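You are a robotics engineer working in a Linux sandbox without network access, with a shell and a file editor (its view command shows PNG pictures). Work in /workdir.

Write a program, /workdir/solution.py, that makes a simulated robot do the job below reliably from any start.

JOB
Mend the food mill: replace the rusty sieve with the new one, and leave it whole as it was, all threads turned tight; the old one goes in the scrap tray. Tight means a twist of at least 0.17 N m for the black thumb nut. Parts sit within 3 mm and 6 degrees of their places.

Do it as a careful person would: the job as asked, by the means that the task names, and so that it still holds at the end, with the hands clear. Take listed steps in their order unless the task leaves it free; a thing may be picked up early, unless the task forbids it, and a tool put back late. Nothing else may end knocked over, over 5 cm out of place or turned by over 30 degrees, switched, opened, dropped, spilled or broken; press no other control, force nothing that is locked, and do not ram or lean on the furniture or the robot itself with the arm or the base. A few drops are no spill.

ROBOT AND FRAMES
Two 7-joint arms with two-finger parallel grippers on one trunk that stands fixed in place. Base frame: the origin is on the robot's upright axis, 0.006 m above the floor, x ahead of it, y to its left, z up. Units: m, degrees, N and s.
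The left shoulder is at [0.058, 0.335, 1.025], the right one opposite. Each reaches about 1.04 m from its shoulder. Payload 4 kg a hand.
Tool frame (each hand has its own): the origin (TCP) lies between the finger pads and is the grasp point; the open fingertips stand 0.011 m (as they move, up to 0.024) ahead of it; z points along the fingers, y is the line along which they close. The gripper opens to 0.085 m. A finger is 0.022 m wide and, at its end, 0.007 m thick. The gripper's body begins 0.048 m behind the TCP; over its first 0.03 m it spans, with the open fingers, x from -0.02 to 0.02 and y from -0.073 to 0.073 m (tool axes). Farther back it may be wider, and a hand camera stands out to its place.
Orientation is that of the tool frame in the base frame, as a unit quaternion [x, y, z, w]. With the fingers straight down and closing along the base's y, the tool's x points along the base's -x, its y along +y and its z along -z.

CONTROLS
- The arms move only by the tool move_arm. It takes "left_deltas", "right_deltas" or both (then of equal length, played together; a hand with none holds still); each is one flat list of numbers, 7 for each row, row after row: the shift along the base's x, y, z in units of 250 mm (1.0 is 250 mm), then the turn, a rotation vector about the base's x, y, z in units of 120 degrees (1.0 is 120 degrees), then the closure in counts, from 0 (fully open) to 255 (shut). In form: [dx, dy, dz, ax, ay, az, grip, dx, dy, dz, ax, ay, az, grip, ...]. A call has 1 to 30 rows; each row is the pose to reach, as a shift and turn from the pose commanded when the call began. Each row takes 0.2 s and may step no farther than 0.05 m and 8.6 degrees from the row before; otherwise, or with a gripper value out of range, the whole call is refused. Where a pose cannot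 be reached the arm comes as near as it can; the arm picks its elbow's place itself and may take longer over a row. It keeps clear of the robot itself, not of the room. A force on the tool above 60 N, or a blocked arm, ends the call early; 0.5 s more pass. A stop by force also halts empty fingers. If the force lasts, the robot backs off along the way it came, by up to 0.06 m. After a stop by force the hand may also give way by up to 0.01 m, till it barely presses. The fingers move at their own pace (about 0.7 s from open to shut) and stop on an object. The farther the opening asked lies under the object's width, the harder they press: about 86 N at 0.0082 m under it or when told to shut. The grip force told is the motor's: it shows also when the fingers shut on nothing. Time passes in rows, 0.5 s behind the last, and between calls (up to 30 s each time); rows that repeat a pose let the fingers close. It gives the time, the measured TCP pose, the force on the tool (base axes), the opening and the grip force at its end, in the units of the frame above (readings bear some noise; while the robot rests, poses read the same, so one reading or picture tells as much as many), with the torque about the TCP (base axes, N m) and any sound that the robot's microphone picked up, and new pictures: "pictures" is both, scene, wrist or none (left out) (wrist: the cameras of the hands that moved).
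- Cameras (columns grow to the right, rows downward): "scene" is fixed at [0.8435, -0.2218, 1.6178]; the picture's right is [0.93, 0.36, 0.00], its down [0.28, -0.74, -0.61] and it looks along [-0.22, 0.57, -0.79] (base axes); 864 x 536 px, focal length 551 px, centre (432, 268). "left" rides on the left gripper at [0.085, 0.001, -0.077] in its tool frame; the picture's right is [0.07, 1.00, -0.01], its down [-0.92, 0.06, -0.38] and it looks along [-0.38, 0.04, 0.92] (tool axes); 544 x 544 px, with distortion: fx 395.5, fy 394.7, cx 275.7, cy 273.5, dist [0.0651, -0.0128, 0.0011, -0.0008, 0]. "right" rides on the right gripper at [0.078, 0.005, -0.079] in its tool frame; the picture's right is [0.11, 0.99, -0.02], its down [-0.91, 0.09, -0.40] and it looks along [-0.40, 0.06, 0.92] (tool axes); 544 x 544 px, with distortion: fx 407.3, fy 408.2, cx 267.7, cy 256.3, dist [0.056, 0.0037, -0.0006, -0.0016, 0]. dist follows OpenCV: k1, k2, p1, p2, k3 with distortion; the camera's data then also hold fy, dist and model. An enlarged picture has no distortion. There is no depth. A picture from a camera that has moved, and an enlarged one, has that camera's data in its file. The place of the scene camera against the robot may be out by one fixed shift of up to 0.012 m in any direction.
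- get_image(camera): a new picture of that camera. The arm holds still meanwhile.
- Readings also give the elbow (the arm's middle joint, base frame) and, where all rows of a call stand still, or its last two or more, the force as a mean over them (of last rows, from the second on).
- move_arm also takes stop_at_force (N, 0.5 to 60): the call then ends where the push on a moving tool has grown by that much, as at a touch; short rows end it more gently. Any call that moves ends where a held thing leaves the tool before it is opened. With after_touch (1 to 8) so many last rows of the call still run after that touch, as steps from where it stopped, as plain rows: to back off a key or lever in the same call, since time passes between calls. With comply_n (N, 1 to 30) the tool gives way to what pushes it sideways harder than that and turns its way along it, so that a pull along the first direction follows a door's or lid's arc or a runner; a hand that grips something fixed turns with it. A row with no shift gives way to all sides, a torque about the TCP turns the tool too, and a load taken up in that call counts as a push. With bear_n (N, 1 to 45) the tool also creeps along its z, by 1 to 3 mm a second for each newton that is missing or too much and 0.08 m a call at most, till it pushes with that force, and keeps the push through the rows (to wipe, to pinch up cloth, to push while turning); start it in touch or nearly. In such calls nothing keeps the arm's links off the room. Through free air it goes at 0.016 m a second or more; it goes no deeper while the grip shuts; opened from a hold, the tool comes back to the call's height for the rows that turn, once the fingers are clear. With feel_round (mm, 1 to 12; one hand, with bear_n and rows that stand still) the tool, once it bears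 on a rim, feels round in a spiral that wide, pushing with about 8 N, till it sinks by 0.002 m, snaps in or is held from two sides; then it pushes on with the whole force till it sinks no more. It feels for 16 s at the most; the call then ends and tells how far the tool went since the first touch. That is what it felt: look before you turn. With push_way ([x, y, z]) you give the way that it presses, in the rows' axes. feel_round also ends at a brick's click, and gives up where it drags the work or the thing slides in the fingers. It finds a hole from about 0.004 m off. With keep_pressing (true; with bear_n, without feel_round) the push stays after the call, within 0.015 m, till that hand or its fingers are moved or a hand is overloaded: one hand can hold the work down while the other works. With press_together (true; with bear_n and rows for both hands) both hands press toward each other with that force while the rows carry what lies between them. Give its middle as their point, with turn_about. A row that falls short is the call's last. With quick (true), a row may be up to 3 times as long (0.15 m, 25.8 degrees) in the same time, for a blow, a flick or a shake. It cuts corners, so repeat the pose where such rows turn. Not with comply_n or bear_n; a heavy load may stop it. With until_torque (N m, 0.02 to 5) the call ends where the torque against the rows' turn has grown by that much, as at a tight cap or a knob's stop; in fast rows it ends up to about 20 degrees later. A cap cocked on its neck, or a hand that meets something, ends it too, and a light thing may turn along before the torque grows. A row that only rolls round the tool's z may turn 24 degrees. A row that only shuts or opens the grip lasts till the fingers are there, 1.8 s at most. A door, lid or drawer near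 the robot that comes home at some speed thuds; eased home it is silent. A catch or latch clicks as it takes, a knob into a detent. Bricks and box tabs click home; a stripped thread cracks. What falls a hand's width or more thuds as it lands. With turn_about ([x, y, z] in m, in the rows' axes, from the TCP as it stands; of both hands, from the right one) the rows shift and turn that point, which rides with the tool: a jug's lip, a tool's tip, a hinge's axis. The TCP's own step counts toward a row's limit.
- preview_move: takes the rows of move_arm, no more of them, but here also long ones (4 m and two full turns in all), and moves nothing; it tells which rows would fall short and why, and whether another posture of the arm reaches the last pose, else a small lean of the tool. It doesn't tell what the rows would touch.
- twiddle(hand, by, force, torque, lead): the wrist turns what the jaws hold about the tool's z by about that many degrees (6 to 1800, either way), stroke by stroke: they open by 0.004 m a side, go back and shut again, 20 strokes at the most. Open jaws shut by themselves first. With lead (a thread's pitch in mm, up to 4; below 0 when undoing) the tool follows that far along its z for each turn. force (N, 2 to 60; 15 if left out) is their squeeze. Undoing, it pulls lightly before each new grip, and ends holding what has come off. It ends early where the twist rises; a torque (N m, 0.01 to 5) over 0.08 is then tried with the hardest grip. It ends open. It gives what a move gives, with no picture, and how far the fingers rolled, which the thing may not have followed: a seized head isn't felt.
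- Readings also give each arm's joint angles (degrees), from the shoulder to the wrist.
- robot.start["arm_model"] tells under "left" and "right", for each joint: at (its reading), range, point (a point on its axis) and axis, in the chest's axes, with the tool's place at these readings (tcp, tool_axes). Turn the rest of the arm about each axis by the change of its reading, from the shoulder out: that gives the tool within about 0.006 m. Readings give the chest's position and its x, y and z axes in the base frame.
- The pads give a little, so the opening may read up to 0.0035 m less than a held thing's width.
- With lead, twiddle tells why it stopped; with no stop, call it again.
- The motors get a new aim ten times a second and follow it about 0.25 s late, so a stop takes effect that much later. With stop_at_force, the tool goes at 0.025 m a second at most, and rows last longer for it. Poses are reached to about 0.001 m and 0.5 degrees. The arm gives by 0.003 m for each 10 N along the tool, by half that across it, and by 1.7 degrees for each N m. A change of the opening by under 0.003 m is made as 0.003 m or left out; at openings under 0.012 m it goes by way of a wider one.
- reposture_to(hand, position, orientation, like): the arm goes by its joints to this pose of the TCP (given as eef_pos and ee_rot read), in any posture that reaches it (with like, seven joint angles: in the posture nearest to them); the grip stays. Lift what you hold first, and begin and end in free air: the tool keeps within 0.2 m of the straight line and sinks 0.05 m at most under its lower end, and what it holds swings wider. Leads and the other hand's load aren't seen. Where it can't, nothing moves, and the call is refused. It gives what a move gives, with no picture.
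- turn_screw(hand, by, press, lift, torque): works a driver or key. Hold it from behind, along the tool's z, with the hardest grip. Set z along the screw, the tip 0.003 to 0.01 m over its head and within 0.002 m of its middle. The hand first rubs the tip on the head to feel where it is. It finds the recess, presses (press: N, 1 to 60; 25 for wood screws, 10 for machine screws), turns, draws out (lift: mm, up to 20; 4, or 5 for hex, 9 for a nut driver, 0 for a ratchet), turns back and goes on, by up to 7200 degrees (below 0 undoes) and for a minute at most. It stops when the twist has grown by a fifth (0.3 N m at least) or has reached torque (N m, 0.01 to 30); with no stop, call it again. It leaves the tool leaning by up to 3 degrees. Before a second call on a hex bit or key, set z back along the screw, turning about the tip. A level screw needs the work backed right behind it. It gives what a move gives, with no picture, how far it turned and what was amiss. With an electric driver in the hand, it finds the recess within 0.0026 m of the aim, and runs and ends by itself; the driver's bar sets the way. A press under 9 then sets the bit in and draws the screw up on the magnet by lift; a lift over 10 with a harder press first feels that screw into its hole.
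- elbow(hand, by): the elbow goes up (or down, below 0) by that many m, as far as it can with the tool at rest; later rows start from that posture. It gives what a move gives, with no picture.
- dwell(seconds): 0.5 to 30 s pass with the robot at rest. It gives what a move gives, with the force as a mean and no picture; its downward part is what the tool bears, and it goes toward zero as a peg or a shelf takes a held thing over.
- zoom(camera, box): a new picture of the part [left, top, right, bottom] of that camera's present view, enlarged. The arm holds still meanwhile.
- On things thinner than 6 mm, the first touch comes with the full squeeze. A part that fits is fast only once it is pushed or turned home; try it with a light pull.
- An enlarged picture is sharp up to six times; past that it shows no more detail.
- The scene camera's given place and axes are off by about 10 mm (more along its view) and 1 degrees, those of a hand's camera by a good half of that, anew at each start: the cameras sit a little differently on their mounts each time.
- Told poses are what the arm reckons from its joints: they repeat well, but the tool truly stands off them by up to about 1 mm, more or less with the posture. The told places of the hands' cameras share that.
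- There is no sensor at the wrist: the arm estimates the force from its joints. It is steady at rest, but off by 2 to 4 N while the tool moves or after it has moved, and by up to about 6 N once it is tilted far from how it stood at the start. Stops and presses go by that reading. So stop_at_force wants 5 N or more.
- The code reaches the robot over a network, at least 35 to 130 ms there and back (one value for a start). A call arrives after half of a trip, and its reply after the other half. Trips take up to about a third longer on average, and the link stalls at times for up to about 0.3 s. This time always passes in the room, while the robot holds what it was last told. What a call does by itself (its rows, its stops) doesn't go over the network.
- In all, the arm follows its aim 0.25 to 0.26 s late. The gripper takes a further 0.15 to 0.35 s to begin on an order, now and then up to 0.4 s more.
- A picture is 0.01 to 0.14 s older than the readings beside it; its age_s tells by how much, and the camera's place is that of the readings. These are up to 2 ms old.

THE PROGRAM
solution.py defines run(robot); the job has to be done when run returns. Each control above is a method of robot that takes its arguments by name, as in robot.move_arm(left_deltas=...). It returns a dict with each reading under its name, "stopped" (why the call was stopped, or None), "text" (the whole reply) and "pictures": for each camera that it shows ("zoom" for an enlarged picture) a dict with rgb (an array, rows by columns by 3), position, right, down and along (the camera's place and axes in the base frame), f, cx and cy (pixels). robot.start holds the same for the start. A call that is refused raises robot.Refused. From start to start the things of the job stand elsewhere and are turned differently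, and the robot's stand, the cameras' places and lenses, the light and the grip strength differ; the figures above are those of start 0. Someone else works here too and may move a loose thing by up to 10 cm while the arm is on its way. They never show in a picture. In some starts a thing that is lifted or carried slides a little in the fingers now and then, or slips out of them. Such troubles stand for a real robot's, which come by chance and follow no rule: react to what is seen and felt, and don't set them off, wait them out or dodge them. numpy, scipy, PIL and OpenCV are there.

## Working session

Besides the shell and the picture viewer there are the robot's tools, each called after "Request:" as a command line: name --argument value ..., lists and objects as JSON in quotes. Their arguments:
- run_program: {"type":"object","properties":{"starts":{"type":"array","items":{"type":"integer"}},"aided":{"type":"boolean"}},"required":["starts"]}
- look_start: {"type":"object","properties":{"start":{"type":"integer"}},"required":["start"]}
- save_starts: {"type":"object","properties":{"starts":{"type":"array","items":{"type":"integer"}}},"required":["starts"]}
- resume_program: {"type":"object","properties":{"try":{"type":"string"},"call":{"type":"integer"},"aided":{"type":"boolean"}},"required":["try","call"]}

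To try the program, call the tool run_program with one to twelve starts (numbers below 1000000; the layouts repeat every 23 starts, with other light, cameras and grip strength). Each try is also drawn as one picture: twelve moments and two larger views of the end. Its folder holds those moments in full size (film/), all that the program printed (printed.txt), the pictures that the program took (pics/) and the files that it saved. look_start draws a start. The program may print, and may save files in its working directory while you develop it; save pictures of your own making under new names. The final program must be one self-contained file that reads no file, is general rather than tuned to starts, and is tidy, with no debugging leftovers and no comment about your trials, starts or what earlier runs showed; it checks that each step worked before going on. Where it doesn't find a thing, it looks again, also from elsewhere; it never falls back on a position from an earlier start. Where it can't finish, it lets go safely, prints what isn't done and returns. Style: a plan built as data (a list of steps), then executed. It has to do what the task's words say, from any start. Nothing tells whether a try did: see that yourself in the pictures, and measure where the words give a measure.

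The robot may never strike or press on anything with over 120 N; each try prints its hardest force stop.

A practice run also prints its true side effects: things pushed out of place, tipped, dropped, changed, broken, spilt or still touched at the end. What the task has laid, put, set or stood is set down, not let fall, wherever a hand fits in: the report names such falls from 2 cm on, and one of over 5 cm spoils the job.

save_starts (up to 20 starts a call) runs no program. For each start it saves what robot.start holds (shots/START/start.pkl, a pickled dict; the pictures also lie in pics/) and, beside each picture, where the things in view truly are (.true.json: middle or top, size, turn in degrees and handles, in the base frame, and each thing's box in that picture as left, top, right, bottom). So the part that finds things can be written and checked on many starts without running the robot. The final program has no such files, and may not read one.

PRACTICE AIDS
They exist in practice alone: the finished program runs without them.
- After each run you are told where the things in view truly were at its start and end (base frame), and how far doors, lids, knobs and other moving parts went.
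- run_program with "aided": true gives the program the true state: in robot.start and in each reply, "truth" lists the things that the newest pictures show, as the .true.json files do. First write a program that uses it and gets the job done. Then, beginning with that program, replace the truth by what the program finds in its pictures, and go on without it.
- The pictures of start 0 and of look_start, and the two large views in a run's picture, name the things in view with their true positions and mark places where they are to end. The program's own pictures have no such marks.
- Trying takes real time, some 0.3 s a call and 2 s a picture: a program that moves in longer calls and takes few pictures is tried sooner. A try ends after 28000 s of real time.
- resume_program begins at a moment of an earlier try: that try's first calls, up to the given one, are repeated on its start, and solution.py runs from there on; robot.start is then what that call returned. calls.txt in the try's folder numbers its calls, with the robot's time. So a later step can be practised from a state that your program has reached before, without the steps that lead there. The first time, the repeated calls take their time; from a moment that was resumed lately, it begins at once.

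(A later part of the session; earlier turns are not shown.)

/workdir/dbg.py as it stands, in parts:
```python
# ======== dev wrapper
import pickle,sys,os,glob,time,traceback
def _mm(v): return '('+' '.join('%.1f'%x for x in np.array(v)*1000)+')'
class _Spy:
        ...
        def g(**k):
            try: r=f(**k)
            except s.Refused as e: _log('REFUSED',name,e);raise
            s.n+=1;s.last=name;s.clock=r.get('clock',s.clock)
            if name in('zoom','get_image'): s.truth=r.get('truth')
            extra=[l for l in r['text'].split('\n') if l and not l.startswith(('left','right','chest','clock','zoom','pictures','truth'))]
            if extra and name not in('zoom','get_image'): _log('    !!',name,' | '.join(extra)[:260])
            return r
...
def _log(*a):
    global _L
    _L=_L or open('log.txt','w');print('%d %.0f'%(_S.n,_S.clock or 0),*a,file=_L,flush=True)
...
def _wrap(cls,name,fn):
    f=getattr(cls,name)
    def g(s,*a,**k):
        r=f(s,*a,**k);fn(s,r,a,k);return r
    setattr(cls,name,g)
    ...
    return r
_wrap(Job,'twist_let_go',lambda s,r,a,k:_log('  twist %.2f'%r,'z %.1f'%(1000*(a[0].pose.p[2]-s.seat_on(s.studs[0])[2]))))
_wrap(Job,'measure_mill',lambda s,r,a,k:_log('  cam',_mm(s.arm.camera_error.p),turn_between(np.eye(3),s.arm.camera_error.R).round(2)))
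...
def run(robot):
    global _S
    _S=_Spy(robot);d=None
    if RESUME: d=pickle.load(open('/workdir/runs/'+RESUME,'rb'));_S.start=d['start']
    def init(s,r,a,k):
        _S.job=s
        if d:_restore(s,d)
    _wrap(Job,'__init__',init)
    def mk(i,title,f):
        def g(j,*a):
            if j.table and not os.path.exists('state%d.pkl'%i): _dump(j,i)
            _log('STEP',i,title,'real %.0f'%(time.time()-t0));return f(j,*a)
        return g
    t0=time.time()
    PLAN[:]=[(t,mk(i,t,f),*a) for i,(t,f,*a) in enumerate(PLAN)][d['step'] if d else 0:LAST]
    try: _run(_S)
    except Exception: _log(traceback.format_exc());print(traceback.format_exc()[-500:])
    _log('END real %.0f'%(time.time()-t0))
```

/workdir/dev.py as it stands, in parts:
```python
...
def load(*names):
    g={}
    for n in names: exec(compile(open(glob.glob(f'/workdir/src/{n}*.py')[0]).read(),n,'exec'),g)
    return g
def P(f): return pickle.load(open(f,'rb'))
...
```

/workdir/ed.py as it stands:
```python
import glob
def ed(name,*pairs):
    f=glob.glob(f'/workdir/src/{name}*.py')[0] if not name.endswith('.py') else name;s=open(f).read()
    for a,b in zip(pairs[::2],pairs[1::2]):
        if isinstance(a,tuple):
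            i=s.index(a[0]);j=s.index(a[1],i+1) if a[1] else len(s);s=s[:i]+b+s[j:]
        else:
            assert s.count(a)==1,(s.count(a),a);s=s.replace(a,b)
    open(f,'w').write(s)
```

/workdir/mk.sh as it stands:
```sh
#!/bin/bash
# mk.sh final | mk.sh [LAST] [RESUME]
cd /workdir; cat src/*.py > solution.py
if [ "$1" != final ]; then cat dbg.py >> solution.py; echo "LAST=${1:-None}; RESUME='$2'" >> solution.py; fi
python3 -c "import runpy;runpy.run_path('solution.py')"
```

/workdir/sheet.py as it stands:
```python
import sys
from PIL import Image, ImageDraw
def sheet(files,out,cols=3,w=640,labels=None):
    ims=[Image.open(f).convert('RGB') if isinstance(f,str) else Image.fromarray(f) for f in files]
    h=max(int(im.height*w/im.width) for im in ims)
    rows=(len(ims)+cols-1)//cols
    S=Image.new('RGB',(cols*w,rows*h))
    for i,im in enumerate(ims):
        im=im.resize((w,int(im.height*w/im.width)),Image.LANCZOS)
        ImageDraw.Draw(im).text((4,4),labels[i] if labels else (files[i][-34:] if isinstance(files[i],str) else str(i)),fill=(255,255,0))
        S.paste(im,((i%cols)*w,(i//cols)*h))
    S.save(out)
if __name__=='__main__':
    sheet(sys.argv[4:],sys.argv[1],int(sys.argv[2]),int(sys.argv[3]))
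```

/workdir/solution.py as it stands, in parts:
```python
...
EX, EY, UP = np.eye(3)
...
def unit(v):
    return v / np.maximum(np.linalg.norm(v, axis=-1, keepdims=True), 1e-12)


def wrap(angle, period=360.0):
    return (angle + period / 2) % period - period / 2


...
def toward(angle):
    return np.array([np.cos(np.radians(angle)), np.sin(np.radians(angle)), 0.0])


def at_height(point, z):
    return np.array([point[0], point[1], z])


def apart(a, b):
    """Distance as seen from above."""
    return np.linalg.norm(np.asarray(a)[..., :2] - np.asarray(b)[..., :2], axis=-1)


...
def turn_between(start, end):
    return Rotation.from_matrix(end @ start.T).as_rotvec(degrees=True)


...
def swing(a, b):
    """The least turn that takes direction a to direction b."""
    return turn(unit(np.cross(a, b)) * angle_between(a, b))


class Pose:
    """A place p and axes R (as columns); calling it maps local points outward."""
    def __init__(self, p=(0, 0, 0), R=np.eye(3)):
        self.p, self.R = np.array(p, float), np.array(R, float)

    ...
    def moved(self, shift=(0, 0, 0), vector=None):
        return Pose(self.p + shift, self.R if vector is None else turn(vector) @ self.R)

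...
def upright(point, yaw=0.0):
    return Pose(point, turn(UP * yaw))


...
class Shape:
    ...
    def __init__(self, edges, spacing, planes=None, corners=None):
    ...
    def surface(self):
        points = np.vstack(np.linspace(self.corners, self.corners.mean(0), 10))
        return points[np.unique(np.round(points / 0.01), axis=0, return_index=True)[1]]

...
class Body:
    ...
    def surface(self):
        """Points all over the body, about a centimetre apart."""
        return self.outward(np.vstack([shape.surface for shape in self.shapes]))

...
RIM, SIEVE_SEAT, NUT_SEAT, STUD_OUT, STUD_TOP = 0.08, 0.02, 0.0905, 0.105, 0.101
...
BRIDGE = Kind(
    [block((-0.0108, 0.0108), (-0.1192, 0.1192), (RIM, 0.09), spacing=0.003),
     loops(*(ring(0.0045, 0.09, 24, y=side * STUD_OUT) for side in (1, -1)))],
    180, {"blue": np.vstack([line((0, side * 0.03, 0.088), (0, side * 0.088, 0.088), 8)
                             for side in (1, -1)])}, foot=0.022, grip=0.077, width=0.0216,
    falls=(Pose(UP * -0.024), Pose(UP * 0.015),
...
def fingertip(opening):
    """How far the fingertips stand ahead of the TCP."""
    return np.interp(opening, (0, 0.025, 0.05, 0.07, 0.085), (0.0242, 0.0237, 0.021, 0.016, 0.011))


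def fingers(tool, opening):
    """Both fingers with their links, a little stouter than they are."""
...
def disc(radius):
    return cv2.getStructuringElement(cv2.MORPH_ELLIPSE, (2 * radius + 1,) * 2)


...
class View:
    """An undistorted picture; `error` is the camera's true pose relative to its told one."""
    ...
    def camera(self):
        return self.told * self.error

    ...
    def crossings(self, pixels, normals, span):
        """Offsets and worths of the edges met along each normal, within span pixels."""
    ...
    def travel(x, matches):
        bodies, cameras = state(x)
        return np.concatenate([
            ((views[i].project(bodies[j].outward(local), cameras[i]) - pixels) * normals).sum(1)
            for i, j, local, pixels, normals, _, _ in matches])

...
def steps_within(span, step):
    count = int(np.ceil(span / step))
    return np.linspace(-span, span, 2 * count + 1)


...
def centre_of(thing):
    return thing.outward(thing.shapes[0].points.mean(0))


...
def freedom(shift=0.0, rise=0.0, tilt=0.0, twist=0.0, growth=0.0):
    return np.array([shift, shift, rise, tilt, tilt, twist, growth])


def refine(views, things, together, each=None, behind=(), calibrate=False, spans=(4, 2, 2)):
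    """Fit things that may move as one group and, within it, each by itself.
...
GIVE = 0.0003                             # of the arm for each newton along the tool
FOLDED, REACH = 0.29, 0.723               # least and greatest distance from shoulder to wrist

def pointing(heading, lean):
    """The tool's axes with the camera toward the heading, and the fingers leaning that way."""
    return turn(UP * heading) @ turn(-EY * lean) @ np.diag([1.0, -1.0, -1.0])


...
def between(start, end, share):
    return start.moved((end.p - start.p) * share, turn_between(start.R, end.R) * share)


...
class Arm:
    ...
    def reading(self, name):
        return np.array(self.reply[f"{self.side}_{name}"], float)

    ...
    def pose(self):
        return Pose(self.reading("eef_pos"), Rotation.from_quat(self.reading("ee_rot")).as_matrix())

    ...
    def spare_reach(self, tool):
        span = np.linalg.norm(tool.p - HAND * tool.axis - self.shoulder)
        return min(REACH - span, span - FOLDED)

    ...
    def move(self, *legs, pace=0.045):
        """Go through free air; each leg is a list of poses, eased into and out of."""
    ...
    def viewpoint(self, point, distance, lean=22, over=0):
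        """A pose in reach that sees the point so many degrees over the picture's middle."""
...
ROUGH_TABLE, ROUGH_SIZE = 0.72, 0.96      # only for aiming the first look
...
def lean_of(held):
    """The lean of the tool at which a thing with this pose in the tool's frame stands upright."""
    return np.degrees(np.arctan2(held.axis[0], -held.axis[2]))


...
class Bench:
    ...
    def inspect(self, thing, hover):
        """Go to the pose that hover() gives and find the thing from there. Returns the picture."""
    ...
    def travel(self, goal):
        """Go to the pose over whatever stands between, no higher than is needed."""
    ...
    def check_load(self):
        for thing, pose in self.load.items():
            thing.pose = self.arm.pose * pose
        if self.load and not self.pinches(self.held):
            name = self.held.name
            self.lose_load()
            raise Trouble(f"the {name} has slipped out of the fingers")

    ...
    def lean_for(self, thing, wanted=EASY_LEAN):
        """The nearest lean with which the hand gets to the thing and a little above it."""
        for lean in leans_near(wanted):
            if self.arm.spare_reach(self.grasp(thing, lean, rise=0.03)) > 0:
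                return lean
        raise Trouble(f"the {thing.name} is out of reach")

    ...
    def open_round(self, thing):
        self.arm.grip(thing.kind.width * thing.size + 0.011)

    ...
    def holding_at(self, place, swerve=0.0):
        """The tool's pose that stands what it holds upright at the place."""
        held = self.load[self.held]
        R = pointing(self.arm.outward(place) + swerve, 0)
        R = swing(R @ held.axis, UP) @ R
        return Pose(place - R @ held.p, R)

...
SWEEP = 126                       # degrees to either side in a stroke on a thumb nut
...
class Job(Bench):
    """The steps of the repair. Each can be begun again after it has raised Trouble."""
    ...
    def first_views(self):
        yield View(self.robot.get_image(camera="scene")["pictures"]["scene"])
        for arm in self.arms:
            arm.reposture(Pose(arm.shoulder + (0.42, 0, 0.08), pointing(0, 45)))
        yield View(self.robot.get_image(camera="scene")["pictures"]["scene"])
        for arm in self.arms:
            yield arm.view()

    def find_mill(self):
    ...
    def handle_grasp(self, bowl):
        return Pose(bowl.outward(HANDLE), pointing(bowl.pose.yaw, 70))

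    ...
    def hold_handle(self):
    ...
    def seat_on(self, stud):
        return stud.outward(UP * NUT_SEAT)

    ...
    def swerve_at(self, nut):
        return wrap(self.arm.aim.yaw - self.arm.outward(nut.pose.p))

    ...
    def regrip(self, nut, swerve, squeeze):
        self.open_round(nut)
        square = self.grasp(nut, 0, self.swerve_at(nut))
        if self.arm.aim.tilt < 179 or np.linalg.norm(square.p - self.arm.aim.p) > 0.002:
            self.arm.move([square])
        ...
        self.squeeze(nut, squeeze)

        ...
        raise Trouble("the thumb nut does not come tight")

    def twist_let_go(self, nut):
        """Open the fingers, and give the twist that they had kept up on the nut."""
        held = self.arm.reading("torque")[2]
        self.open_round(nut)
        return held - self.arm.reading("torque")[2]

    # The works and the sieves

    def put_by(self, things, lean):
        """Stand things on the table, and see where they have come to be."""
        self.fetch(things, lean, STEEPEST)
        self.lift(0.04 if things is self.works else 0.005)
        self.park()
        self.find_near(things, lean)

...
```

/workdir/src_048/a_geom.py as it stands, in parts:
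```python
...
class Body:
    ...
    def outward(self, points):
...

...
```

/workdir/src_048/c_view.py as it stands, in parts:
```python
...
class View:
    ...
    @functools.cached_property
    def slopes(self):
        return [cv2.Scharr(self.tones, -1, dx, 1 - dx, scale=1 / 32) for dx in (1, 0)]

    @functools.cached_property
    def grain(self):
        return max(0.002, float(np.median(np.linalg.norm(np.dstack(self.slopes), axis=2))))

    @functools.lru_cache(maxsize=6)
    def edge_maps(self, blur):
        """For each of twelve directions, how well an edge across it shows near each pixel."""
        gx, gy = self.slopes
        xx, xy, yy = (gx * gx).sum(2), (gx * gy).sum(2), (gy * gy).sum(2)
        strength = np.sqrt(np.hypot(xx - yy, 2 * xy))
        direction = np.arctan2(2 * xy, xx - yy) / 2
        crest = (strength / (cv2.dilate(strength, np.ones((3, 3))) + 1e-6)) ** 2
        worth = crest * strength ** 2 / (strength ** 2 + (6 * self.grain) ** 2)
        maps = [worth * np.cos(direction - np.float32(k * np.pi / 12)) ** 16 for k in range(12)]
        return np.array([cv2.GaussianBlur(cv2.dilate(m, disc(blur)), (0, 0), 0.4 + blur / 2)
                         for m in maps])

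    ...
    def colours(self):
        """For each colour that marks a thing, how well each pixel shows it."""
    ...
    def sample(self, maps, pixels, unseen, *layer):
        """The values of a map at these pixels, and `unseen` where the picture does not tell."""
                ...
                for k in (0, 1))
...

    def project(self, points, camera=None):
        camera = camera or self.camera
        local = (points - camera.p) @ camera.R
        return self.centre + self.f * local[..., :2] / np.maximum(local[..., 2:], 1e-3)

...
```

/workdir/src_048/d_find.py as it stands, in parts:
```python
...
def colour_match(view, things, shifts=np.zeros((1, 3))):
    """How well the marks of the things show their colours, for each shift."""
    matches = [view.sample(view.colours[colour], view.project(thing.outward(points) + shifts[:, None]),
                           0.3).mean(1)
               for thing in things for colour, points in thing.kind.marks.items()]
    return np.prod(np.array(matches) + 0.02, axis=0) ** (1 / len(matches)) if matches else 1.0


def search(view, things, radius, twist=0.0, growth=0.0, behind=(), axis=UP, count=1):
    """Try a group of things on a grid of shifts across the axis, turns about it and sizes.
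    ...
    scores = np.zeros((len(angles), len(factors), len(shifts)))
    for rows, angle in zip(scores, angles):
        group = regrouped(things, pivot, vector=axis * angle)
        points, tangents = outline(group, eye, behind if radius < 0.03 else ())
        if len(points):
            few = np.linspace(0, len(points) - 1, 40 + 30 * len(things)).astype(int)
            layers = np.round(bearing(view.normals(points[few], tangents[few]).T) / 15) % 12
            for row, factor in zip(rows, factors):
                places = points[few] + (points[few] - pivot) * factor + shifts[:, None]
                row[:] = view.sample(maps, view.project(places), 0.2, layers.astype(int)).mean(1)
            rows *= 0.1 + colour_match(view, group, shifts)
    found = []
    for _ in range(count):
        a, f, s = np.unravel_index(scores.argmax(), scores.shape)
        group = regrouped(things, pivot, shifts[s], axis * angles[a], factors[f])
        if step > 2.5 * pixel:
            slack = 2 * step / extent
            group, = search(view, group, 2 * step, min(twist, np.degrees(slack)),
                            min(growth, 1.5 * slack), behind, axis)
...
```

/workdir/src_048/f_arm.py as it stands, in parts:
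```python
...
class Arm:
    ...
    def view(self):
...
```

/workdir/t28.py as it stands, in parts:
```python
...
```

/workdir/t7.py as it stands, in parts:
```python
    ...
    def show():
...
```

```bash
cd /workdir && python3 - <<'E'
from ed import ed
ed('c_','''    def project(self, points, camera=None):''','''    def means(self, maps, points, shifts, unseen, *layer):
        """For each shift of the points, the mean of a map where they show."""
        return np.concatenate([
            self.sample(maps, self.project(points + batch[:, None]), unseen, *layer).mean(1, float)
            for batch in np.array_split(shifts, len(shifts) // 1000 + 1)])

    def project(self, points, camera=None):''',
'lru_cache(maxsize=6)','lru_cache(maxsize=4)',
'''                         for m in maps])''','''                         for m in maps], np.float16)''')
ed('d_','''    matches = [view.sample(view.colours[colour], view.project(thing.outward(points) + shifts[:, None]),
                           0.3).mean(1)
''','''    matches = [view.means(view.colours[colour], thing.outward(points), shifts, 0.3)
''','''                places = points[few] + (points[few] - pivot) * factor + shifts[:, None]
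                row[:] = view.sample(maps, view.project(places), 0.2, layers.astype(int)).mean(1)
''','''                grown = points[few] + (points[few] - pivot) * factor
                row[:] = view.means(maps, grown, shifts, 0.2, layers.astype(int))
''')
ed('dbg.py',"import pickle,","import resource,pickle,","""_log('STEP',i,title,'real %.0f'%(time.time()-t0))""","""_log('STEP',i,title,'real %.0f'%(time.time()-t0),'mem',resource.getrusage(0).ru_maxrss//1024)""",
"""_log('END real %.0f'%(time.time()-t0))""","""_log('END real %.0f'%(time.time()-t0),'mem',resource.getrusage(0).ru_maxrss//1024)""")
E
python3 t28.py 048_start140 24; sed -n '110,$p' src/a_geom.py; python3 rv.py 2 500 raw 048_start140 24
```

```text
start 113 (544, 544, 3)
overlook [793.6, 323.5, 712.5] 114 0.011375665664672852
overlook [608.6, 608.5, 712.5] 194 0.8657152652740479
[('new sieve', [864.5, 236.9, 712.5]), ('scrap tray', None)] 194 0.8657722473144531

def ring(radius, z, sides=36, x=0.0, y=0.0):
    a = np.arange(sides) * 2 * np.pi / sides
    return np.c_[x + radius * np.cos(a), y + radius * np.sin(a), np.full(sides, z)]


class Shape:
    """Points along the edges of a body, with the normals of the two faces that meet there."""

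    def __init__(self, edges, spacing, planes=None, corners=None):
        rows = []
        for a, b, one, other, sharp in edges:
            count = max(1, round(np.linalg.norm(b - a) / spacing))
            for t in (np.arange(count) + 0.5) / count:
                rows.append(np.r_[a + t * (b - a), unit(b - a), one, other, sharp])
        rows = np.array(rows).reshape(-1, 13)
        self.points, self.tangents, self.one, self.other = np.split(rows[:, :12], 4, axis=1)
        self.sharp = rows[:, 12] > 0
        self.planes, self.corners = planes, corners

    def surface(self):
        points = np.vstack(np.linspace(self.corners, self.corners.mean(0), 10))
        return points[np.unique(np.round(points / 0.01), axis=0, return_index=True)[1]]

    def facing(self, eye):
        """Which points lie on the outline or on a crease turned to the eye."""
        ray = eye - self.points
        one, other = (ray * self.one).sum(1) > 0, (ray * self.other).sum(1) > 0
        return (one ^ other) | (one & self.sharp)

    def hides(self, points, eye):
        if self.planes is None:
            return np.zeros(len(points), bool)
        normals, offsets = self.planes[:, :3], self.planes[:, 3] + 0.0001
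        here, there = points @ normals.T + offsets, eye @ normals.T + offsets
        crossing = here / np.where(here == there, 1e-12, here - there)
        enter = np.where(here > there, crossing, 0).max(1)
        leave = np.where(here < there, crossing, 1).min(1)
        return np.maximum(enter, 0) < leave


def solid(points, spacing=0.002, drawn=True):
    """The convex body round these points; one that is not drawn only hides others."""
    hull = ConvexHull(points)
    edges = []
    for i, neighbours in enumerate(hull.neighbors if drawn else []):
        for k, j in enumerate(neighbours):
            one, other = hull.equations[i, :3], hull.equations[j, :3]
            if i < j and one @ other < 0.99999:
                a, b = hull.points[np.delete(hull.simplices[i], k)]
                edges.append((a, b, one, other, one @ other < 0.93))
    planes = np.unique(hull.equations.round(6) + 0.0, axis=0)
    return Shape(edges, spacing, planes, hull.points[hull.vertices])


def lathe(profile, sides=36, x=0.0, y=0.0, **options):
    return solid(np.vstack([ring(r, z, sides, x, y) for r, z in profile]), **options)


def block(xs, ys, zs, **options):
    return solid(np.array(list(itertools.product(xs, ys, zs))), **options)


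def loops(*polygons, spacing=0.004):
    """Closed lines that show from every side."""
    return Shape([(a, b, UP, -UP, True) for points in polygons
                  for a, b in zip(points, np.roll(points, -1, axis=0))], spacing,
                 corners=np.vstack(polygons))


class Funnel(Shape):
    """The wall of a bowl, which hides what is behind it."""

    def __init__(self, bottom, top):
        super().__init__([], 1, corners=np.vstack([ring(*bottom), ring(*top)]))
        self.bottom, self.top = bottom, top

    def hides(self, points, eye):
        inside = []
        for z in (np.maximum(points[:, 2], self.bottom[1]), self.top[1]):
            along = (z - points[:, 2]) / (eye[2] - points[:, 2])
            where = points + along[:, None] * (eye - points)
            wall = np.interp(z, (self.bottom[1], self.top[1]), (self.bottom[0], self.top[0]))
            inside.append(np.hypot(where[:, 0], where[:, 1]) < wall)
        return (inside[0] != inside[1]) & (points[:, 2] < self.top[1] - 0.001)


class Body:
    """Shapes at a pose, enlarged by a factor."""

    def __init__(self, shapes, pose, size=1.0):
        self.shapes, self.pose, self.size = shapes, pose, size

    def outward(self, points):
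        return self.pose(np.asarray(points) * self.size)

    def inward(self, points):
        return (points - self.pose.p) @ self.pose.R / self.size

    def hides(self, points, eye):
        points, eye = self.inward(points), self.inward(eye)
        return np.any([shape.hides(points, eye) for shape in self.shapes], axis=0)

    def surface(self):
        """Points all over the body, about a centimetre apart."""
        return self.outward(np.vstack([shape.surface for shape in self.shapes]))

    def edges(self, eye, others):
        """Local points and tangents of the edges that show from the eye."""
        facing = [(s, s.facing(self.inward(eye))) for s in self.shapes]
        points = np.vstack([s.points[keep] for s, keep in facing])
        tangents = np.vstack([s.tangents[keep] for s, keep in facing])
        hidden = np.any([other.hides(self.outward(points), eye) for other in others], axis=0)
        return points[~hidden], tangents[~hidden]
```

View /workdir/v/a.jpg

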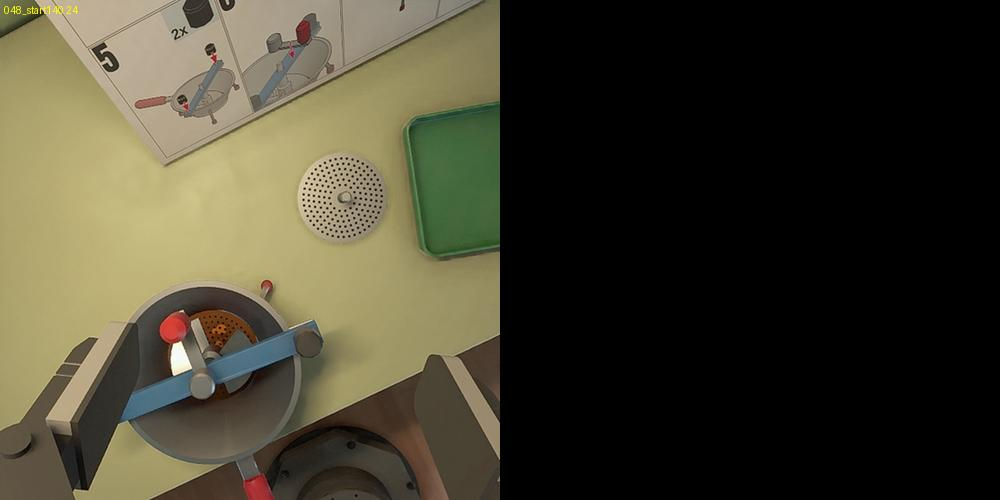

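```bash
cd /workdir && cat > t29.py <<'E'
# tightening traces: Tz after grip, after each screw call, after opening
import sys,re,glob
for d in sorted(glob.glob('runs/'+sys.argv[1]+'*')):
    step=0;cur=[];out=[]
    for l in open(d+'/log.txt'):
        w=l.split()
        if ' STEP ' in l:
            if out: print(d[-3:],step,' | '.join(out[-int(sys.argv[2]):]))
            step=int(w[3]);out=[];cur=[]
        if step not in(13,14): continue
        m=re.search(r'Tz(\S+) w(\S+) g(\d+) j\[.*, (\S+)\]',l)
        if '!!' in l and 'stopped' in l: cur.append('!'+re.search(r'row (\d+)',l)[1])
        if m:
            if w[2]=='grip' and int(m[3])>8: cur=[]
            cur.append('%d'%round(float(m[1])*100))
        if w[2]=='twist': out.append(' '.join(cur)+' =%d'%round(float(w[3])*100))
E
python3 t29.py 048 9
```

```text
138 13 -4 !13 10 29 29 =0 | 3 -9 -10 =1 | 5 1 5 =-4 | 3 !19 -34 62 12 =50
138 14 2 10 13 =-3 | 1 2 5 =-3 | -1 14 12 =2 | 9 !8 -32 55 0 =55
139 13 7 2 0 =2 | 2 10 -4 =14 | 9 -4 -6 =2 | -7 !11 -15 34 8 =26 | -6 9 14 =-5 | 3 !3 -52 85 10 =75
139 14 12 2 9 =-7 | -3 -6 3 =-9 | 10 9 12 =-3 | 9 !12 -13 48 14 =34
141 13 8 -12 -19 =7 | 2 5 8 =-3 | -12 !12 -1 12 11 =1 | -6 8 7 =1 | -6 -17 -15 =-2 | -2 !12 5 10 -16 =26 | -2 18 3 =15 | -13 11 0 =11 | 25 55 4 =51
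141 14 10 -8 -8 =0 | 17 -12 -1 =-11 | 9 10 11 =-1 | 12 -5 10 =-15 | -9 -4 15 =-19 | 7 !4 -28 40 -9 =49
142 13 8 2 3 =-1 | 5 11 5 =6 | -2 !20 -20 29 1 =28 | -9 53 -11 =64
142 14 -1 5 0 =5 | 10 -16 -5 =-11 | 8 !21 -33 51 -1 =52
143 13 -9 -10 -12 =2 | -14 -4 -6 =2 | -18 -19 -19 =0 | -13 -12 -8 =-4 | -10 !8 -57 30 -16 =46
143 14 -18 -6 -4 =-2 | -22 -19 -21 =2 | -16 -32 -17 =-15 | -9 -19 -17 =-2 | -15 !7 -37 17 -16 =33
144 13 1 -1 -7 =6 | 6 -2 0 =-2 | 13 !22 -17 47 7 =40
144 14 16 9 10 =-1 | 14 15 4 =11 | 24 8 8 =0 | 8 !22 -14 50 16 =34
153 13 -5 -19 -13 =-6 | -40 !4 -2 1 1 =0 | -17 !21 11 2 3 =-1 | -3 !2 -11 39 8 =31
153 14 1 -14 -16 =2 | -9 -19 -19 =0 | -8 !19 -62 24 -10 =34
154 13 10 10 18 =-8 | 13 7 14 =-7 | 16 7 6 =1 | 13 11 15 =-4 | 10 !6 -21 50 9 =41
154 14 -3 4 0 =4 | 10 15 16 =-1 | 12 4 11 =-7 | 2 9 16 =-7 | 4 !4 -4 64 22 =42
155 13 -14 -2 -25 =23 | 0 -12 -18 =6 | -17 !7 -25 -1 1 =-2 | -16 7 -4 =11 | 7 -14 -13 =-1 | -9 -25 -15 =-10 | 3 -8 8 =-16 | -20 !10 6 -15 -16 =1 | -12 !26 -28 39 -23 =62
155 14 0 -10 -18 =8 | -15 -6 -7 =1 | -5 -21 -22 =1 | 2 8 -22 =30
156 13 -5 6 7 =-1 | 4 -3 4 =-7 | 2 2 9 =-7 | 2 !16 -17 51 4 =47
156 14 5 -1 0 =-1 | 3 -1 0 =-1 | -1 13 12 =1 | 6 !16 -22 47 2 =45
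160 13 -8 !20 8 26 25 =1 | 12 0 -1 =1 | 14 !30 -5 35 -4 =39
160 14 -10 !3 0 -6 -7 =1 | -7 !8 6 16 16 =0 | -6 !5 5 -23 -22 =-1 | -9 !3 -9 -8 -8 =0 | 11 -15 -12 =-3 | 3 10 -3 =13 | -9 0 -10 =10 | -11 35 9 =26 | 35 53 6 =47
```

```bash
cd /workdir && cat > t30.py <<'E'
import sys,re,glob
rows=[]
for d in sorted(glob.glob('runs/048*')+glob.glob('runs/035*')):
    h=[];st=False
    for l in open(d+'/log.txt'):
        w=l.split()
        m=re.search(r' e(\(.*?\)) r(\S+) F(\[.*?\]) Tz(\S+) w(\S+) g(\d+)',l)
        if m:
            if w[2]=='grip' and int(m[6])>8: st=False
            h.append((m[2],m[5],m[1],m[3]))
        if '!!' in l and 'stopped' in l: st=True
        if w[2]=='twist': rows.append((float(w[3]),d[-3:],w[0],'!' if st else ' ',h[-2],h[-1]))
rows.sort()
for r in rows:
    if abs(r[0])>0.125: print(r[0],*r[1:4],'r',r[4][0],r[5][0],'w',r[4][1],r[4][2],r[5][2])
E
python3 t30.py | head -50; python3 -c "
from dev import *
d=P('runs/048_start155/state15.pkl');print(d['reply']['text'][:700])"
```

```text
-0.23 126 295   r 0.5 0.5 w 25.2 (-0.5 0.2 -0.1) (-0.9 -1.0 0.1)
-0.19 141 354   r 0.2 0.2 w 24.1 (0.1 0.8 1.5) (0.6 -0.2 1.5)
-0.16 155 299   r 0.3 0.3 w 25.6 (-0.5 -1.3 0.4) (0.3 -0.4 0.2)
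-0.15 141 350   r 0.3 0.3 w 24.1 (0.2 0.6 1.8) (0.2 0.3 0.9)
-0.15 143 325   r 0.4 0.4 w 24.0 (0.8 -0.5 0.5) (0.1 -1.8 -0.0)
0.13 126 300 ! r 1.2 0.7 w 24.8 (0.7 -0.1 0.1) (0.7 -0.1 0.1)
0.13 160 309   r 0.2 0.2 w 25.6 (-0.3 -0.1 -0.2) (-0.1 -0.1 0.0)
0.14 139 236   r 0.6 0.4 w 24.5 (0.3 -0.2 -0.1) (0.2 0.3 -0.3)
0.15 129 342 ! r 0.5 0.3 w 24.8 (0.1 -0.4 0.5) (-0.0 -0.4 0.4)
0.15 129 346   r 1.0 0.5 w 25.2 (0.1 0.1 0.0) (0.1 0.1 0.0)
0.15 141 296   r 0.4 0.4 w 23.8 (-0.0 -0.3 0.1) (-0.0 -0.3 0.1)
0.17 134 330   r 0.3 0.4 w 24.8 (-0.7 0.8 -0.3) (0.4 0.3 -0.2)
0.18 129 350   r 0.9 0.4 w 24.8 (0.2 0.3 0.2) (0.2 0.2 0.2)
0.23 155 269   r 0.3 0.4 w 25.6 (-0.7 -1.4 1.0) (0.0 0.3 1.0)
0.24 117 241 ! r 0.7 0.2 w 24.8 (-0.2 -0.1 0.0) (-0.2 -0.1 0.0)
0.24 119 251 ! r 1.7 0.8 w 24.7 (-1.0 -0.8 -0.2) (-1.0 -0.5 -0.1)
0.25 117 245   r 0.8 0.2 w 24.8 (-0.4 -0.2 0.3) (0.2 0.2 -0.1)
0.26 139 245 ! r 0.8 0.4 w 24.5 (-0.4 -0.7 -0.1) (-0.4 -0.6 -0.1)
0.26 141 292 ! r 0.4 0.1 w 24.1 (-0.3 -0.2 0.0) (-0.2 -0.2 0.0)
0.26 160 317   r 0.4 0.2 w 26.0 (0.3 -0.2 0.4) (-0.3 -0.3 -0.1)
0.28 123 269 ! r 1.8 0.8 w 25.6 (-0.5 -0.2 0.0) (-0.5 -0.1 0.0)
0.28 142 259 ! r 0.9 0.5 w 24.4 (-0.5 -0.5 0.0) (-0.5 -0.5 0.0)
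0.29 136 388 ! r 2.0 0.8 w 23.9 (1.4 -0.2 0.5) (1.3 -0.2 0.5)
0.3 155 356   r 0.4 0.6 w 25.6 (0.6 -0.5 0.2) (-0.2 0.1 0.1)
0.31 153 260 ! r 0.6 0.2 w 24.3 (-0.3 -0.4 0.0) (-0.3 -0.3 0.0)
0.33 143 334 ! r 1.6 0.6 w 24.0 (1.0 0.0 -0.1) (0.3 -0.1 -0.1)
0.34 117 292 ! r 1.4 0.5 w 25.2 (0.5 -0.0 0.0) (0.4 -0.0 0.0)
0.34 123 333 ! r 1.2 0.6 w 25.6 (0.3 0.1 0.0) (0.3 0.1 0.0)
0.34 139 301 ! r 0.9 0.5 w 24.8 (0.4 0.6 -0.2) (0.3 0.5 -0.2)
0.34 144 314 ! r 1.2 0.8 w 25.3 (0.5 0.1 0.0) (0.5 0.1 0.1)
0.34 153 303 ! r 2.3 1.2 w 24.3 (0.6 0.2 0.1) (0.1 -0.0 0.1)
0.36 128 322 ! r 1.2 0.7 w 24.4 (0.3 -0.0 0.0) (0.3 -0.0 0.0)
0.37 117 249   r 0.8 0.3 w 24.8 (-0.4 -0.3 0.3) (-0.4 -0.3 0.3)
0.37 129 354   r 1.1 0.6 w 24.8 (-0.1 0.1 0.3) (-0.1 0.2 0.2)
0.37 136 337 ! r 1.3 0.7 w 24.3 (-0.3 -1.2 0.0) (-0.1 -0.1 0.0)
0.39 126 304   r 1.3 0.5 w 25.2 (0.7 -0.3 0.3) (0.5 -0.5 0.4)
0.39 134 279 ! r 1.6 0.5 w 24.4 (-0.1 -0.9 0.0) (0.1 -0.0 -0.1)
0.39 160 250 ! r 1.2 0.6 w 25.6 (-0.1 -0.6 -0.3) (-0.2 -0.5 -0.3)
0.4 128 267 ! r 0.9 0.4 w 24.4 (0.1 -1.4 0.3) (-0.5 -0.4 0.0)
0.4 144 267 ! r 1.2 0.6 w 24.8 (-0.3 -1.1 0.2) (-0.6 -0.5 0.0)
0.41 122 270 ! r 1.5 0.9 w 23.9 (-0.2 0.1 0.0) (-0.3 0.1 0.0)
0.41 129 287 ! r 1.1 0.7 w 24.8 (-0.1 -0.0 0.0) (-0.1 0.1 0.0)
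0.41 154 279 ! r 1.8 1.0 w 24.9 (0.3 -1.8 -0.1) (0.1 -1.4 -0.2)
0.42 135 367 ! r 1.8 1.2 w 24.5 (0.2 -0.2 0.0) (0.3 -0.4 0.0)
0.42 154 330 ! r 1.3 0.8 w 25.2 (0.6 0.1 0.0) (0.6 0.1 0.1)
0.44 122 314 ! r 1.2 0.6 w 24.4 (1.0 -0.0 -0.2) (0.7 -0.1 -0.1)
0.45 126 257 ! r 1.2 0.5 w 24.8 (-0.5 -0.9 0.1) (-0.5 -1.0 -0.1)
0.45 156 331 ! r 1.1 0.5 w 23.9 (0.4 -1.3 0.1) (0.4 -0.4 0.4)
0.46 143 283 ! r 1.8 0.6 w 24.0 (0.3 -2.4 0.0) (-0.2 -1.3 0.0)
0.47 124 285 ! r 1.5 0.7 w 23.9 (0.0 -0.9 0.0) (-0.1 -0.3 0.0)
clock: 859.5
left_eef_pos: [0.522, -0.3412, 0.8022]
left_ee_rot: [0.781, -0.251, 0.545, 0.173]
left_ft_force: [1.2, -2.1, 2.6]
left_torque: [0.28, 0.75, -0.23]
left_width: 0.0238
left_grip_force: 47.2
left_joint angles: [96.4, 84.7, 61.7, 82.6, -9.3, -17.8, -63.3]
left_elbow: [0.0221, -0.088, 1.0578]
right_eef_pos: [0.727, -0.3621, 0.8638]
right_ee_rot: [0.991, 0.137, -0.003, -0.002]
right_ft_force: [-1.1, -1.1, 0.4]
right_torque: [0.22, -0.12, -0.25]
right_width: 0.0364
right_grip_force: 0.4
right_joint angles: [-0.8, 59.3, 6.9, 42.8, -6.3, 78.5, 21.2]
right_elbow: [0.4219, -0.34, 1.239]
right joints allow a turn about the tool's z of: [210.0, -170.0]
chest position: [-0.0001, -0.0001, 1.02
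```

```bash
cd /workdir && python3 - <<'E'
from ed import ed
ed('h_',('    def twist_let_go','    # The works and the sieves'),'''    def twist_let_go(self, nut):
        """Open the fingers, and give the twist that they had kept up on the nut.

        Both the drop in torque and the hand's springing on show it; the lesser counts.
        """
        arm = self.arm
        torque, yaw = arm.reading("torque")[2], arm.pose.yaw
        self.open_round(nut)
        return min(torque - arm.reading("torque")[2], wrap(yaw - arm.pose.yaw) / TWIST_GIVE)

''')
ed('f_','''FOLDED, REACH = ''','''TWIST_GIVE = 1.7                          # in degrees for each N m
FOLDED, REACH = ''')
ed('dbg.py',"_wrap(Job,'twist_let_go',","""_tlg=Job.twist_let_go
def _tlg2(s,nut):
    a=s.arm;t,y=a.reading('torque')[2],a.pose.yaw;r=_tlg(s,nut);_log('  parts %.2f %.2f'%(t-a.reading('torque')[2],wrap(y-a.pose.yaw)/1.7));return r
Job.twist_let_go=_tlg2
_wrap(Job,'twist_let_go',""")
E
./mk.sh final; wc solution.py; awk 'length>100{n++} length>110{m++} END{print n,m}' solution.py; python3 -m pyflakes solution.py 2>&1 | head; python3 - <<'E'
import re,ast
s=open('/workdir/solution.py').read();t=ast.parse(s)
names={n.name for n in ast.walk(t) if isinstance(n,(ast.FunctionDef,ast.ClassDef))}|{n.id for n in ast.walk(t) if isinstance(n,ast.Name) and n.id.isupper()}|{n.attr for n in ast.walk(t) if isinstance(n,ast.Attribute) and isinstance(n.ctx,ast.Store)}
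print([n for n in names if len(re.findall(r'\b'+n+r'\b',s))<2])
for f in ast.walk(t):
    if isinstance(f,ast.FunctionDef):
        loads={n.id for n in ast.walk(f) if isinstance(n,ast.Name) and isinstance(n.ctx,ast.Load)}
        st={n.id for n in ast.walk(f) if isinstance(n,ast.Name) and isinstance(n.ctx,ast.Store)}|{a.arg for a in f.args.args}
        if st-loads-{'_','self'}: print(f.name,st-loads-{'_','self'})
E
for f in src/*.py; do awk -v f=$f 'length>100{print substr(f,5,2) NR": "$0}' $f; done
```

```text
 1804  9331 83244 solution.py
31 1
python3.13: No module named pyflakes
['__mul__', '__call__']
c_66:         return {**maps, "any": np.ones_like(red), "bare": (1 - maps["dotted"]) * (1 - maps["green"]),
c_116:         along = unit(self.project(points + 0.0002 * tangents, camera) - self.project(points, camera))
c_160:                 matches.append((i, j, local, pixels, normals, *view.crossings(pixels, normals, span)))
d_43:     angles, factors = steps_within(twist, np.degrees(step / extent)), steps_within(growth, step / extent)
d_161:                                      [freedom(), freedom(0.001, 0.001, 4, 5)], behind, spans=(8, 4, 2, 2)))
d_167:     green = cv2.morphologyEx((view.colours["green"] > 0.5).astype(np.uint8), cv2.MORPH_OPEN, disc(1))
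d_169:     for patch in cv2.findContours(green & ~view.covered, cv2.RETR_EXTERNAL, cv2.CHAIN_APPROX_SIMPLE)[0]:
f_92:                 shift, vector = (pose.p - self.told.p).round(4), turn_between(self.told.R, pose.R).round(1)
f_119:                 for at in np.interp(strides.cumsum() / strides.sum(), marks / marks[-1], range(len(way))):
f_174:         return View(reply["pictures"]["zoom"], self.camera_error, [fingers(self.pose, self.opening)])
g_110:         self.travel(self.arm.viewpoint(at_height(point, self.table.height), 0.44, over=20 * bool(self.load)))
g_183:         carried = np.vstack([arm.hull, *(thing.at(pose).surface() for thing, pose in self.load.items())])
g_186:         way = [between(start, goal.moved(vector=-UP * swerve), share).moved(vector=UP * swerve * share)
g_215:             place = at_height(self.arm.pose(pose.p), self.table.height - thing.kind.foot * thing.size)
g_223:         """The tool's pose for holding a thing, with the pads along its axis and on a nut's flats."""
g_230:             point, axis = thing.outward(UP * 0.01) - UP * thing.size * (0.009 if tipped else 0.0065), UP
g_284:             thing.pose = Pose(things[0].pose.p, swing(thing.pose.axis, things[0].pose.axis) @ thing.pose.R)
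g_330:         return spots[(np.minimum(room, 0.03) - 0.1 * apart(spots, arm.aim.p) - (room < -0.02)).argmax()]
h_14:         group = [part.at(upright((0.6, 0, ROUGH_TABLE)), ROUGH_SIZE) for part in (self.bowl, self.bridge)]
h_16:         shifts = np.array([(x, y, 0) for x in steps_within(0.45, 0.008) for y in steps_within(1, 0.008)])
h_17:         near_red = ndimage.maximum_filter(view.colours["red"], int(0.25 * view.f / (view.camera.p - pivot)[2]))
h_72:             group = refine(views, group, freedom(0.005, 0.005, 0, 2, 0.02), own, self.nuts, True, spans)
h_106:         over_nuts = [Pose(bowl.outward((0, side * STUD_OUT, 0.15)), pointing(0, 0)) for side in (1, -1)]
h_107:         return min(self.helper.spare_reach(self.handle_grasp(bowl)), *map(self.arm.spare_reach, over_nuts))
h_128:             return Pose(bridge.middle - toward(heading) * 0.055 * bridge.size + above, pointing(heading, 0))
h_136:         arm.move([between(start, goal, share) * hand for share in np.linspace(0, 1, 30)], pace=0.005)
h_140:         self.drawn = self.drawn + (bowl.pose.p - start.p if apart(bowl.pose.p, goal.p) < 0.02 else shift)
h_227:         """Pull lightly at the gripped nut, and keep it if the mill is felt and seen to stay behind."""
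h_263:         view = self.inspect(stud, lambda: self.holding_at(self.seat_on(stud) + aside + UP * 0.028, SWEEP))
h_321:             tilt = max(0, self.lean_for(self.old.at(upright(place())), 0) - lean_of(self.load[self.old]))
h_361:         self.bridge.pose, self.crank.pose = self.bowl.pose, upright(self.bowl.pose.p, self.crank.pose.yaw)
```

```bash
cd /workdir && python3 - <<'E'
from ed import ed
ed('c_','''        return {**maps, "any": np.ones_like(red), "bare": (1 - maps["dotted"]) * (1 - maps["green"]),
''','''        return {**maps, "any": np.ones_like(red),
                "bare": (1 - maps["dotted"]) * (1 - maps["green"]),
''','''        along = unit(self.project(points + 0.0002 * tangents, camera) - self.project(points, camera))
''','''        ahead = self.project(points + 0.0002 * tangents, camera)
        along = unit(ahead - self.project(points, camera))
''','''                matches.append((i, j, local, pixels, normals, *view.crossings(pixels, normals, span)))
''','''                offsets, worths = view.crossings(pixels, normals, span)
                matches.append((i, j, local, pixels, normals, offsets, worths))
''')
ed('d_','''    angles, factors = steps_within(twist, np.degrees(step / extent)), steps_within(growth, step / extent)
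''','''    angles = steps_within(twist, np.degrees(step / extent))
    factors = steps_within(growth, step / extent)
''','''    groups = []
    for bridge in bridges:''','''    groups, together, each = [], freedom(0.003, 0.008, 6, 3), [freedom(), freedom(0.001, 0.001, 4, 5)]
    for bridge in bridges:'''.replace("groups, together, each = [], ","together, each = ").replace("\n    for","\n    groups = []\n    for"),
'''                groups.append(refine([view], [spun, rolled], freedom(0.003, 0.008, 6, 3),
                                     [freedom(), freedom(0.001, 0.001, 4, 5)], behind, spans=(8, 4, 2, 2)))
''','''                groups.append(refine([view], [spun, rolled], together, each, behind,
                                     spans=(8, 4, 2, 2)))
''','''    green = cv2.morphologyEx((view.colours["green"] > 0.5).astype(np.uint8), cv2.MORPH_OPEN, disc(1))
''','''    green = (view.colours["green"] > 0.5).astype(np.uint8)
    green = cv2.morphologyEx(green, cv2.MORPH_OPEN, disc(1)) & ~view.covered
''','findContours(green & ~view.covered,','findContours(green,',
'''growth=0.0):
    return np.array([shift,''','''growth=0.0):
    """By about how much a fit may change a thing's pose and size."""
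    return np.array([shift,''')
ed('f_','''                shift, vector = (pose.p - self.told.p).round(4), turn_between(self.told.R, pose.R).round(1)
''','''                shift = (pose.p - self.told.p).round(4)
                vector = turn_between(self.told.R, pose.R).round(1)
''','''                for at in np.interp(strides.cumsum() / strides.sum(), marks / marks[-1], range(len(way))):
''','''                shares = strides.cumsum() / strides.sum()
                for at in np.interp(shares, marks / marks[-1], range(len(way))):
''','''        return View(reply["pictures"]["zoom"], self.camera_error, [fingers(self.pose, self.opening)])
''','''        hand = [fingers(self.pose, self.opening)]
        return View(reply["pictures"]["zoom"], self.camera_error, hand)
''','''    def view(self):
''','''    def view(self):
        """The whole picture of the hand's camera, taken by zoom as that has no distortion."""
''')
ed('g_','''        self.travel(self.arm.viewpoint(at_height(point, self.table.height), 0.44, over=20 * bool(self.load)))
''','''        point = at_height(point, self.table.height)
        self.travel(self.arm.viewpoint(point, 0.44, over=20 if self.load else 0))
''','''        carried = np.vstack([arm.hull, *(thing.at(pose).surface() for thing, pose in self.load.items())])
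''','''        carried = np.vstack([arm.hull,
                             *(thing.at(pose).surface() for thing, pose in self.load.items())])
''','''        way = [between(start, goal.moved(vector=-UP * swerve), share).moved(vector=UP * swerve * share)
''','''        unswerved = goal.moved(vector=-UP * swerve)
        way = [between(start, unswerved, share).moved(vector=UP * swerve * share)
''','''            place = at_height(self.arm.pose(pose.p), self.table.height - thing.kind.foot * thing.size)
            thing.pose, thing.astray = upright(place, (self.arm.pose * pose).yaw), True
''','''            last = self.arm.pose * pose
            place = at_height(last.p, self.table.height - thing.kind.foot * thing.size)
            thing.pose, thing.astray = upright(place, last.yaw), True
''','''"""The tool's pose for holding a thing, with the pads along its axis and on a nut's flats."""''','''"""The tool's pose for holding a thing: the pads along its axis, and on a nut's flats."""''',
'''            point, axis = thing.outward(UP * 0.01) - UP * thing.size * (0.009 if tipped else 0.0065), UP
''','''            depth = thing.size * (0.009 if tipped else 0.0065)
            point, axis = thing.outward(UP * 0.01) - UP * depth, UP
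''','''        for thing in things[1:]:
            thing.pose = Pose(things[0].pose.p, swing(thing.pose.axis, things[0].pose.axis) @ thing.pose.R)
''','''        first = things[0].pose
        for thing in things[1:]:
            thing.pose = Pose(first.p, swing(thing.pose.axis, first.axis) @ thing.pose.R)
''','''        return spots[(np.minimum(room, 0.03) - 0.1 * apart(spots, arm.aim.p) - (room < -0.02)).argmax()]
''','''        merit = np.minimum(room, 0.03) - 0.1 * apart(spots, arm.aim.p) - (room < -0.02)
        return spots[merit.argmax()]
''','''    def check_load(self):
''','''    def check_load(self):
        """Keep track of what is held, and make sure that it is still between the fingers."""
''')
ed('h_',('        group = [part.at(upright((0.6, 0','        shifts = shifts[view.sample'),'''        ahead = upright((0.6, 0, ROUGH_TABLE))
        group = [part.at(ahead, ROUGH_SIZE) for part in (self.bowl, self.bridge)]
        pivot = centre_of(group[0])
        shifts = np.array([(x, y, 0) for x in steps_within(0.45, 0.008)
                           for y in steps_within(1, 0.008)])
        span = int(0.25 * view.f / (view.camera.p - pivot)[2])
        near_red = ndimage.maximum_filter(view.colours["red"], span)
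''','''    def glimpse_mill(self, view):''','''    def __init__(self, robot):
        super().__init__(robot)
        self.rest = None                  # where the helping hand waits
        self.first_yaw = 0.0              # of the mill as it was found
        self.crank_turn = 0.0             # against the bowl, as it was found
        self.drawn = np.zeros(3)          # how far the hand has shifted the mill

    # Finding the things

    def glimpse_mill(self, view):''','''    def first_views(self):
''','''    def first_views(self):
        """The scene's picture; then, with the arms drawn back, that of each camera."""
''','''    def find_mill(self):
''','''    def find_mill(self):
        """The nearer arm is to do the work, and the other to help."""
''','''        own = [freedom(), freedom(0.0005''','''        together = freedom(0.005, 0.005, 0, 2, 0.02)
        each = [freedom(), freedom(0.0005''','''freedom(0.005, 0.005, 0, 2, 0.02), own, self.nuts''','''together, each, self.nuts''',
('        over_nuts = [Pose(','\n    def turn_handle_to_robot'),'''        over_nuts = [Pose(bowl.outward((0, side * STUD_OUT, 0.15)), pointing(0, 0))
                     for side in (1, -1)]
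        return min(self.helper.spare_reach(self.handle_grasp(bowl)),
                   *map(self.arm.spare_reach, over_nuts))
''',('            above = UP * (fingertip(BRIDGE.width) + rise)','\n        self.open_round(bridge)'),'''            place = bridge.middle - toward(heading) * 0.055 * bridge.size
            return Pose(place + UP * (fingertip(BRIDGE.width) + rise), pointing(heading, 0))
''','''        arm.move([between(start, goal, share) * hand for share in np.linspace(0, 1, 30)], pace=0.005)
''','''        way = [between(start, goal, share) * hand for share in np.linspace(0, 1, 30)]
        arm.move(way, pace=0.005)
''','''        self.drawn = self.drawn + (bowl.pose.p - start.p if apart(bowl.pose.p, goal.p) < 0.02 else shift)
''','''        self.drawn += bowl.pose.p - start.p if apart(bowl.pose.p, goal.p) < 0.02 else shift
''','''"""Pull lightly at the gripped nut, and keep it if the mill is felt and seen to stay behind."""''','''"""Pull lightly at the nut, and keep it if the mill is felt and seen to stay behind."""''',
'''        aside = -0.012 * toward(self.arm.outward(stud.pose.p) + SWEEP)
        view = self.inspect(stud, lambda: self.holding_at(self.seat_on(stud) + aside + UP * 0.028, SWEEP))
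''','''        over = UP * 0.028 - 0.012 * toward(self.arm.outward(stud.pose.p) + SWEEP)
        view = self.inspect(stud, lambda: self.holding_at(self.seat_on(stud) + over, SWEEP))
''','''            tilt = max(0, self.lean_for(self.old.at(upright(place())), 0) - lean_of(self.load[self.old]))
''','''            lean = self.lean_for(self.old.at(upright(place())), 0)
            tilt = max(0, lean - lean_of(self.load[self.old]))
''','''        self.bridge.pose, self.crank.pose = self.bowl.pose, upright(self.bowl.pose.p, self.crank.pose.yaw)
''','''        self.bridge.pose = self.bowl.pose
        self.crank.pose = upright(self.bowl.pose.p, self.crank.pose.yaw)
''','''    def hold_handle(self):
''','''    def hold_handle(self):
        """The helping hand keeps the mill from turning with the nuts."""
''','''    def swerve_at(self, nut):
''','''    def swerve_at(self, nut):
        """How far the hand over the nut is turned from the middle of its range."""
''','''    def regrip(self, nut, swerve, squeeze):
''','''    def regrip(self, nut, swerve, squeeze):
        """Open, turn the hand by whole flats to about this swerve, and grip the nut again."""
''')
E
./mk.sh final; awk 'length>100' solution.py; grep -n "^# ---" solution.py; grep -n -i -E "start|trial|run[s ]|earlier|debug" solution.py | grep -E '#|"""'; ./mk.sh None
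```

```text
30:# ---------------------------------------------------------------------------------- geometry
109:# ------------------------------------------------------------------------------------ shapes
227:# ------------------------------------------------------------------------------------ models
345:# ---------------------------------------------------------------------------------- pictures
801:# --------------------------------------------------------------------------------------- arm
981:# ------------------------------------------------------------------------ finding and handling
1371:# --------------------------------------------------------------------------------------- job
27:    """The arm has run into something."""
```

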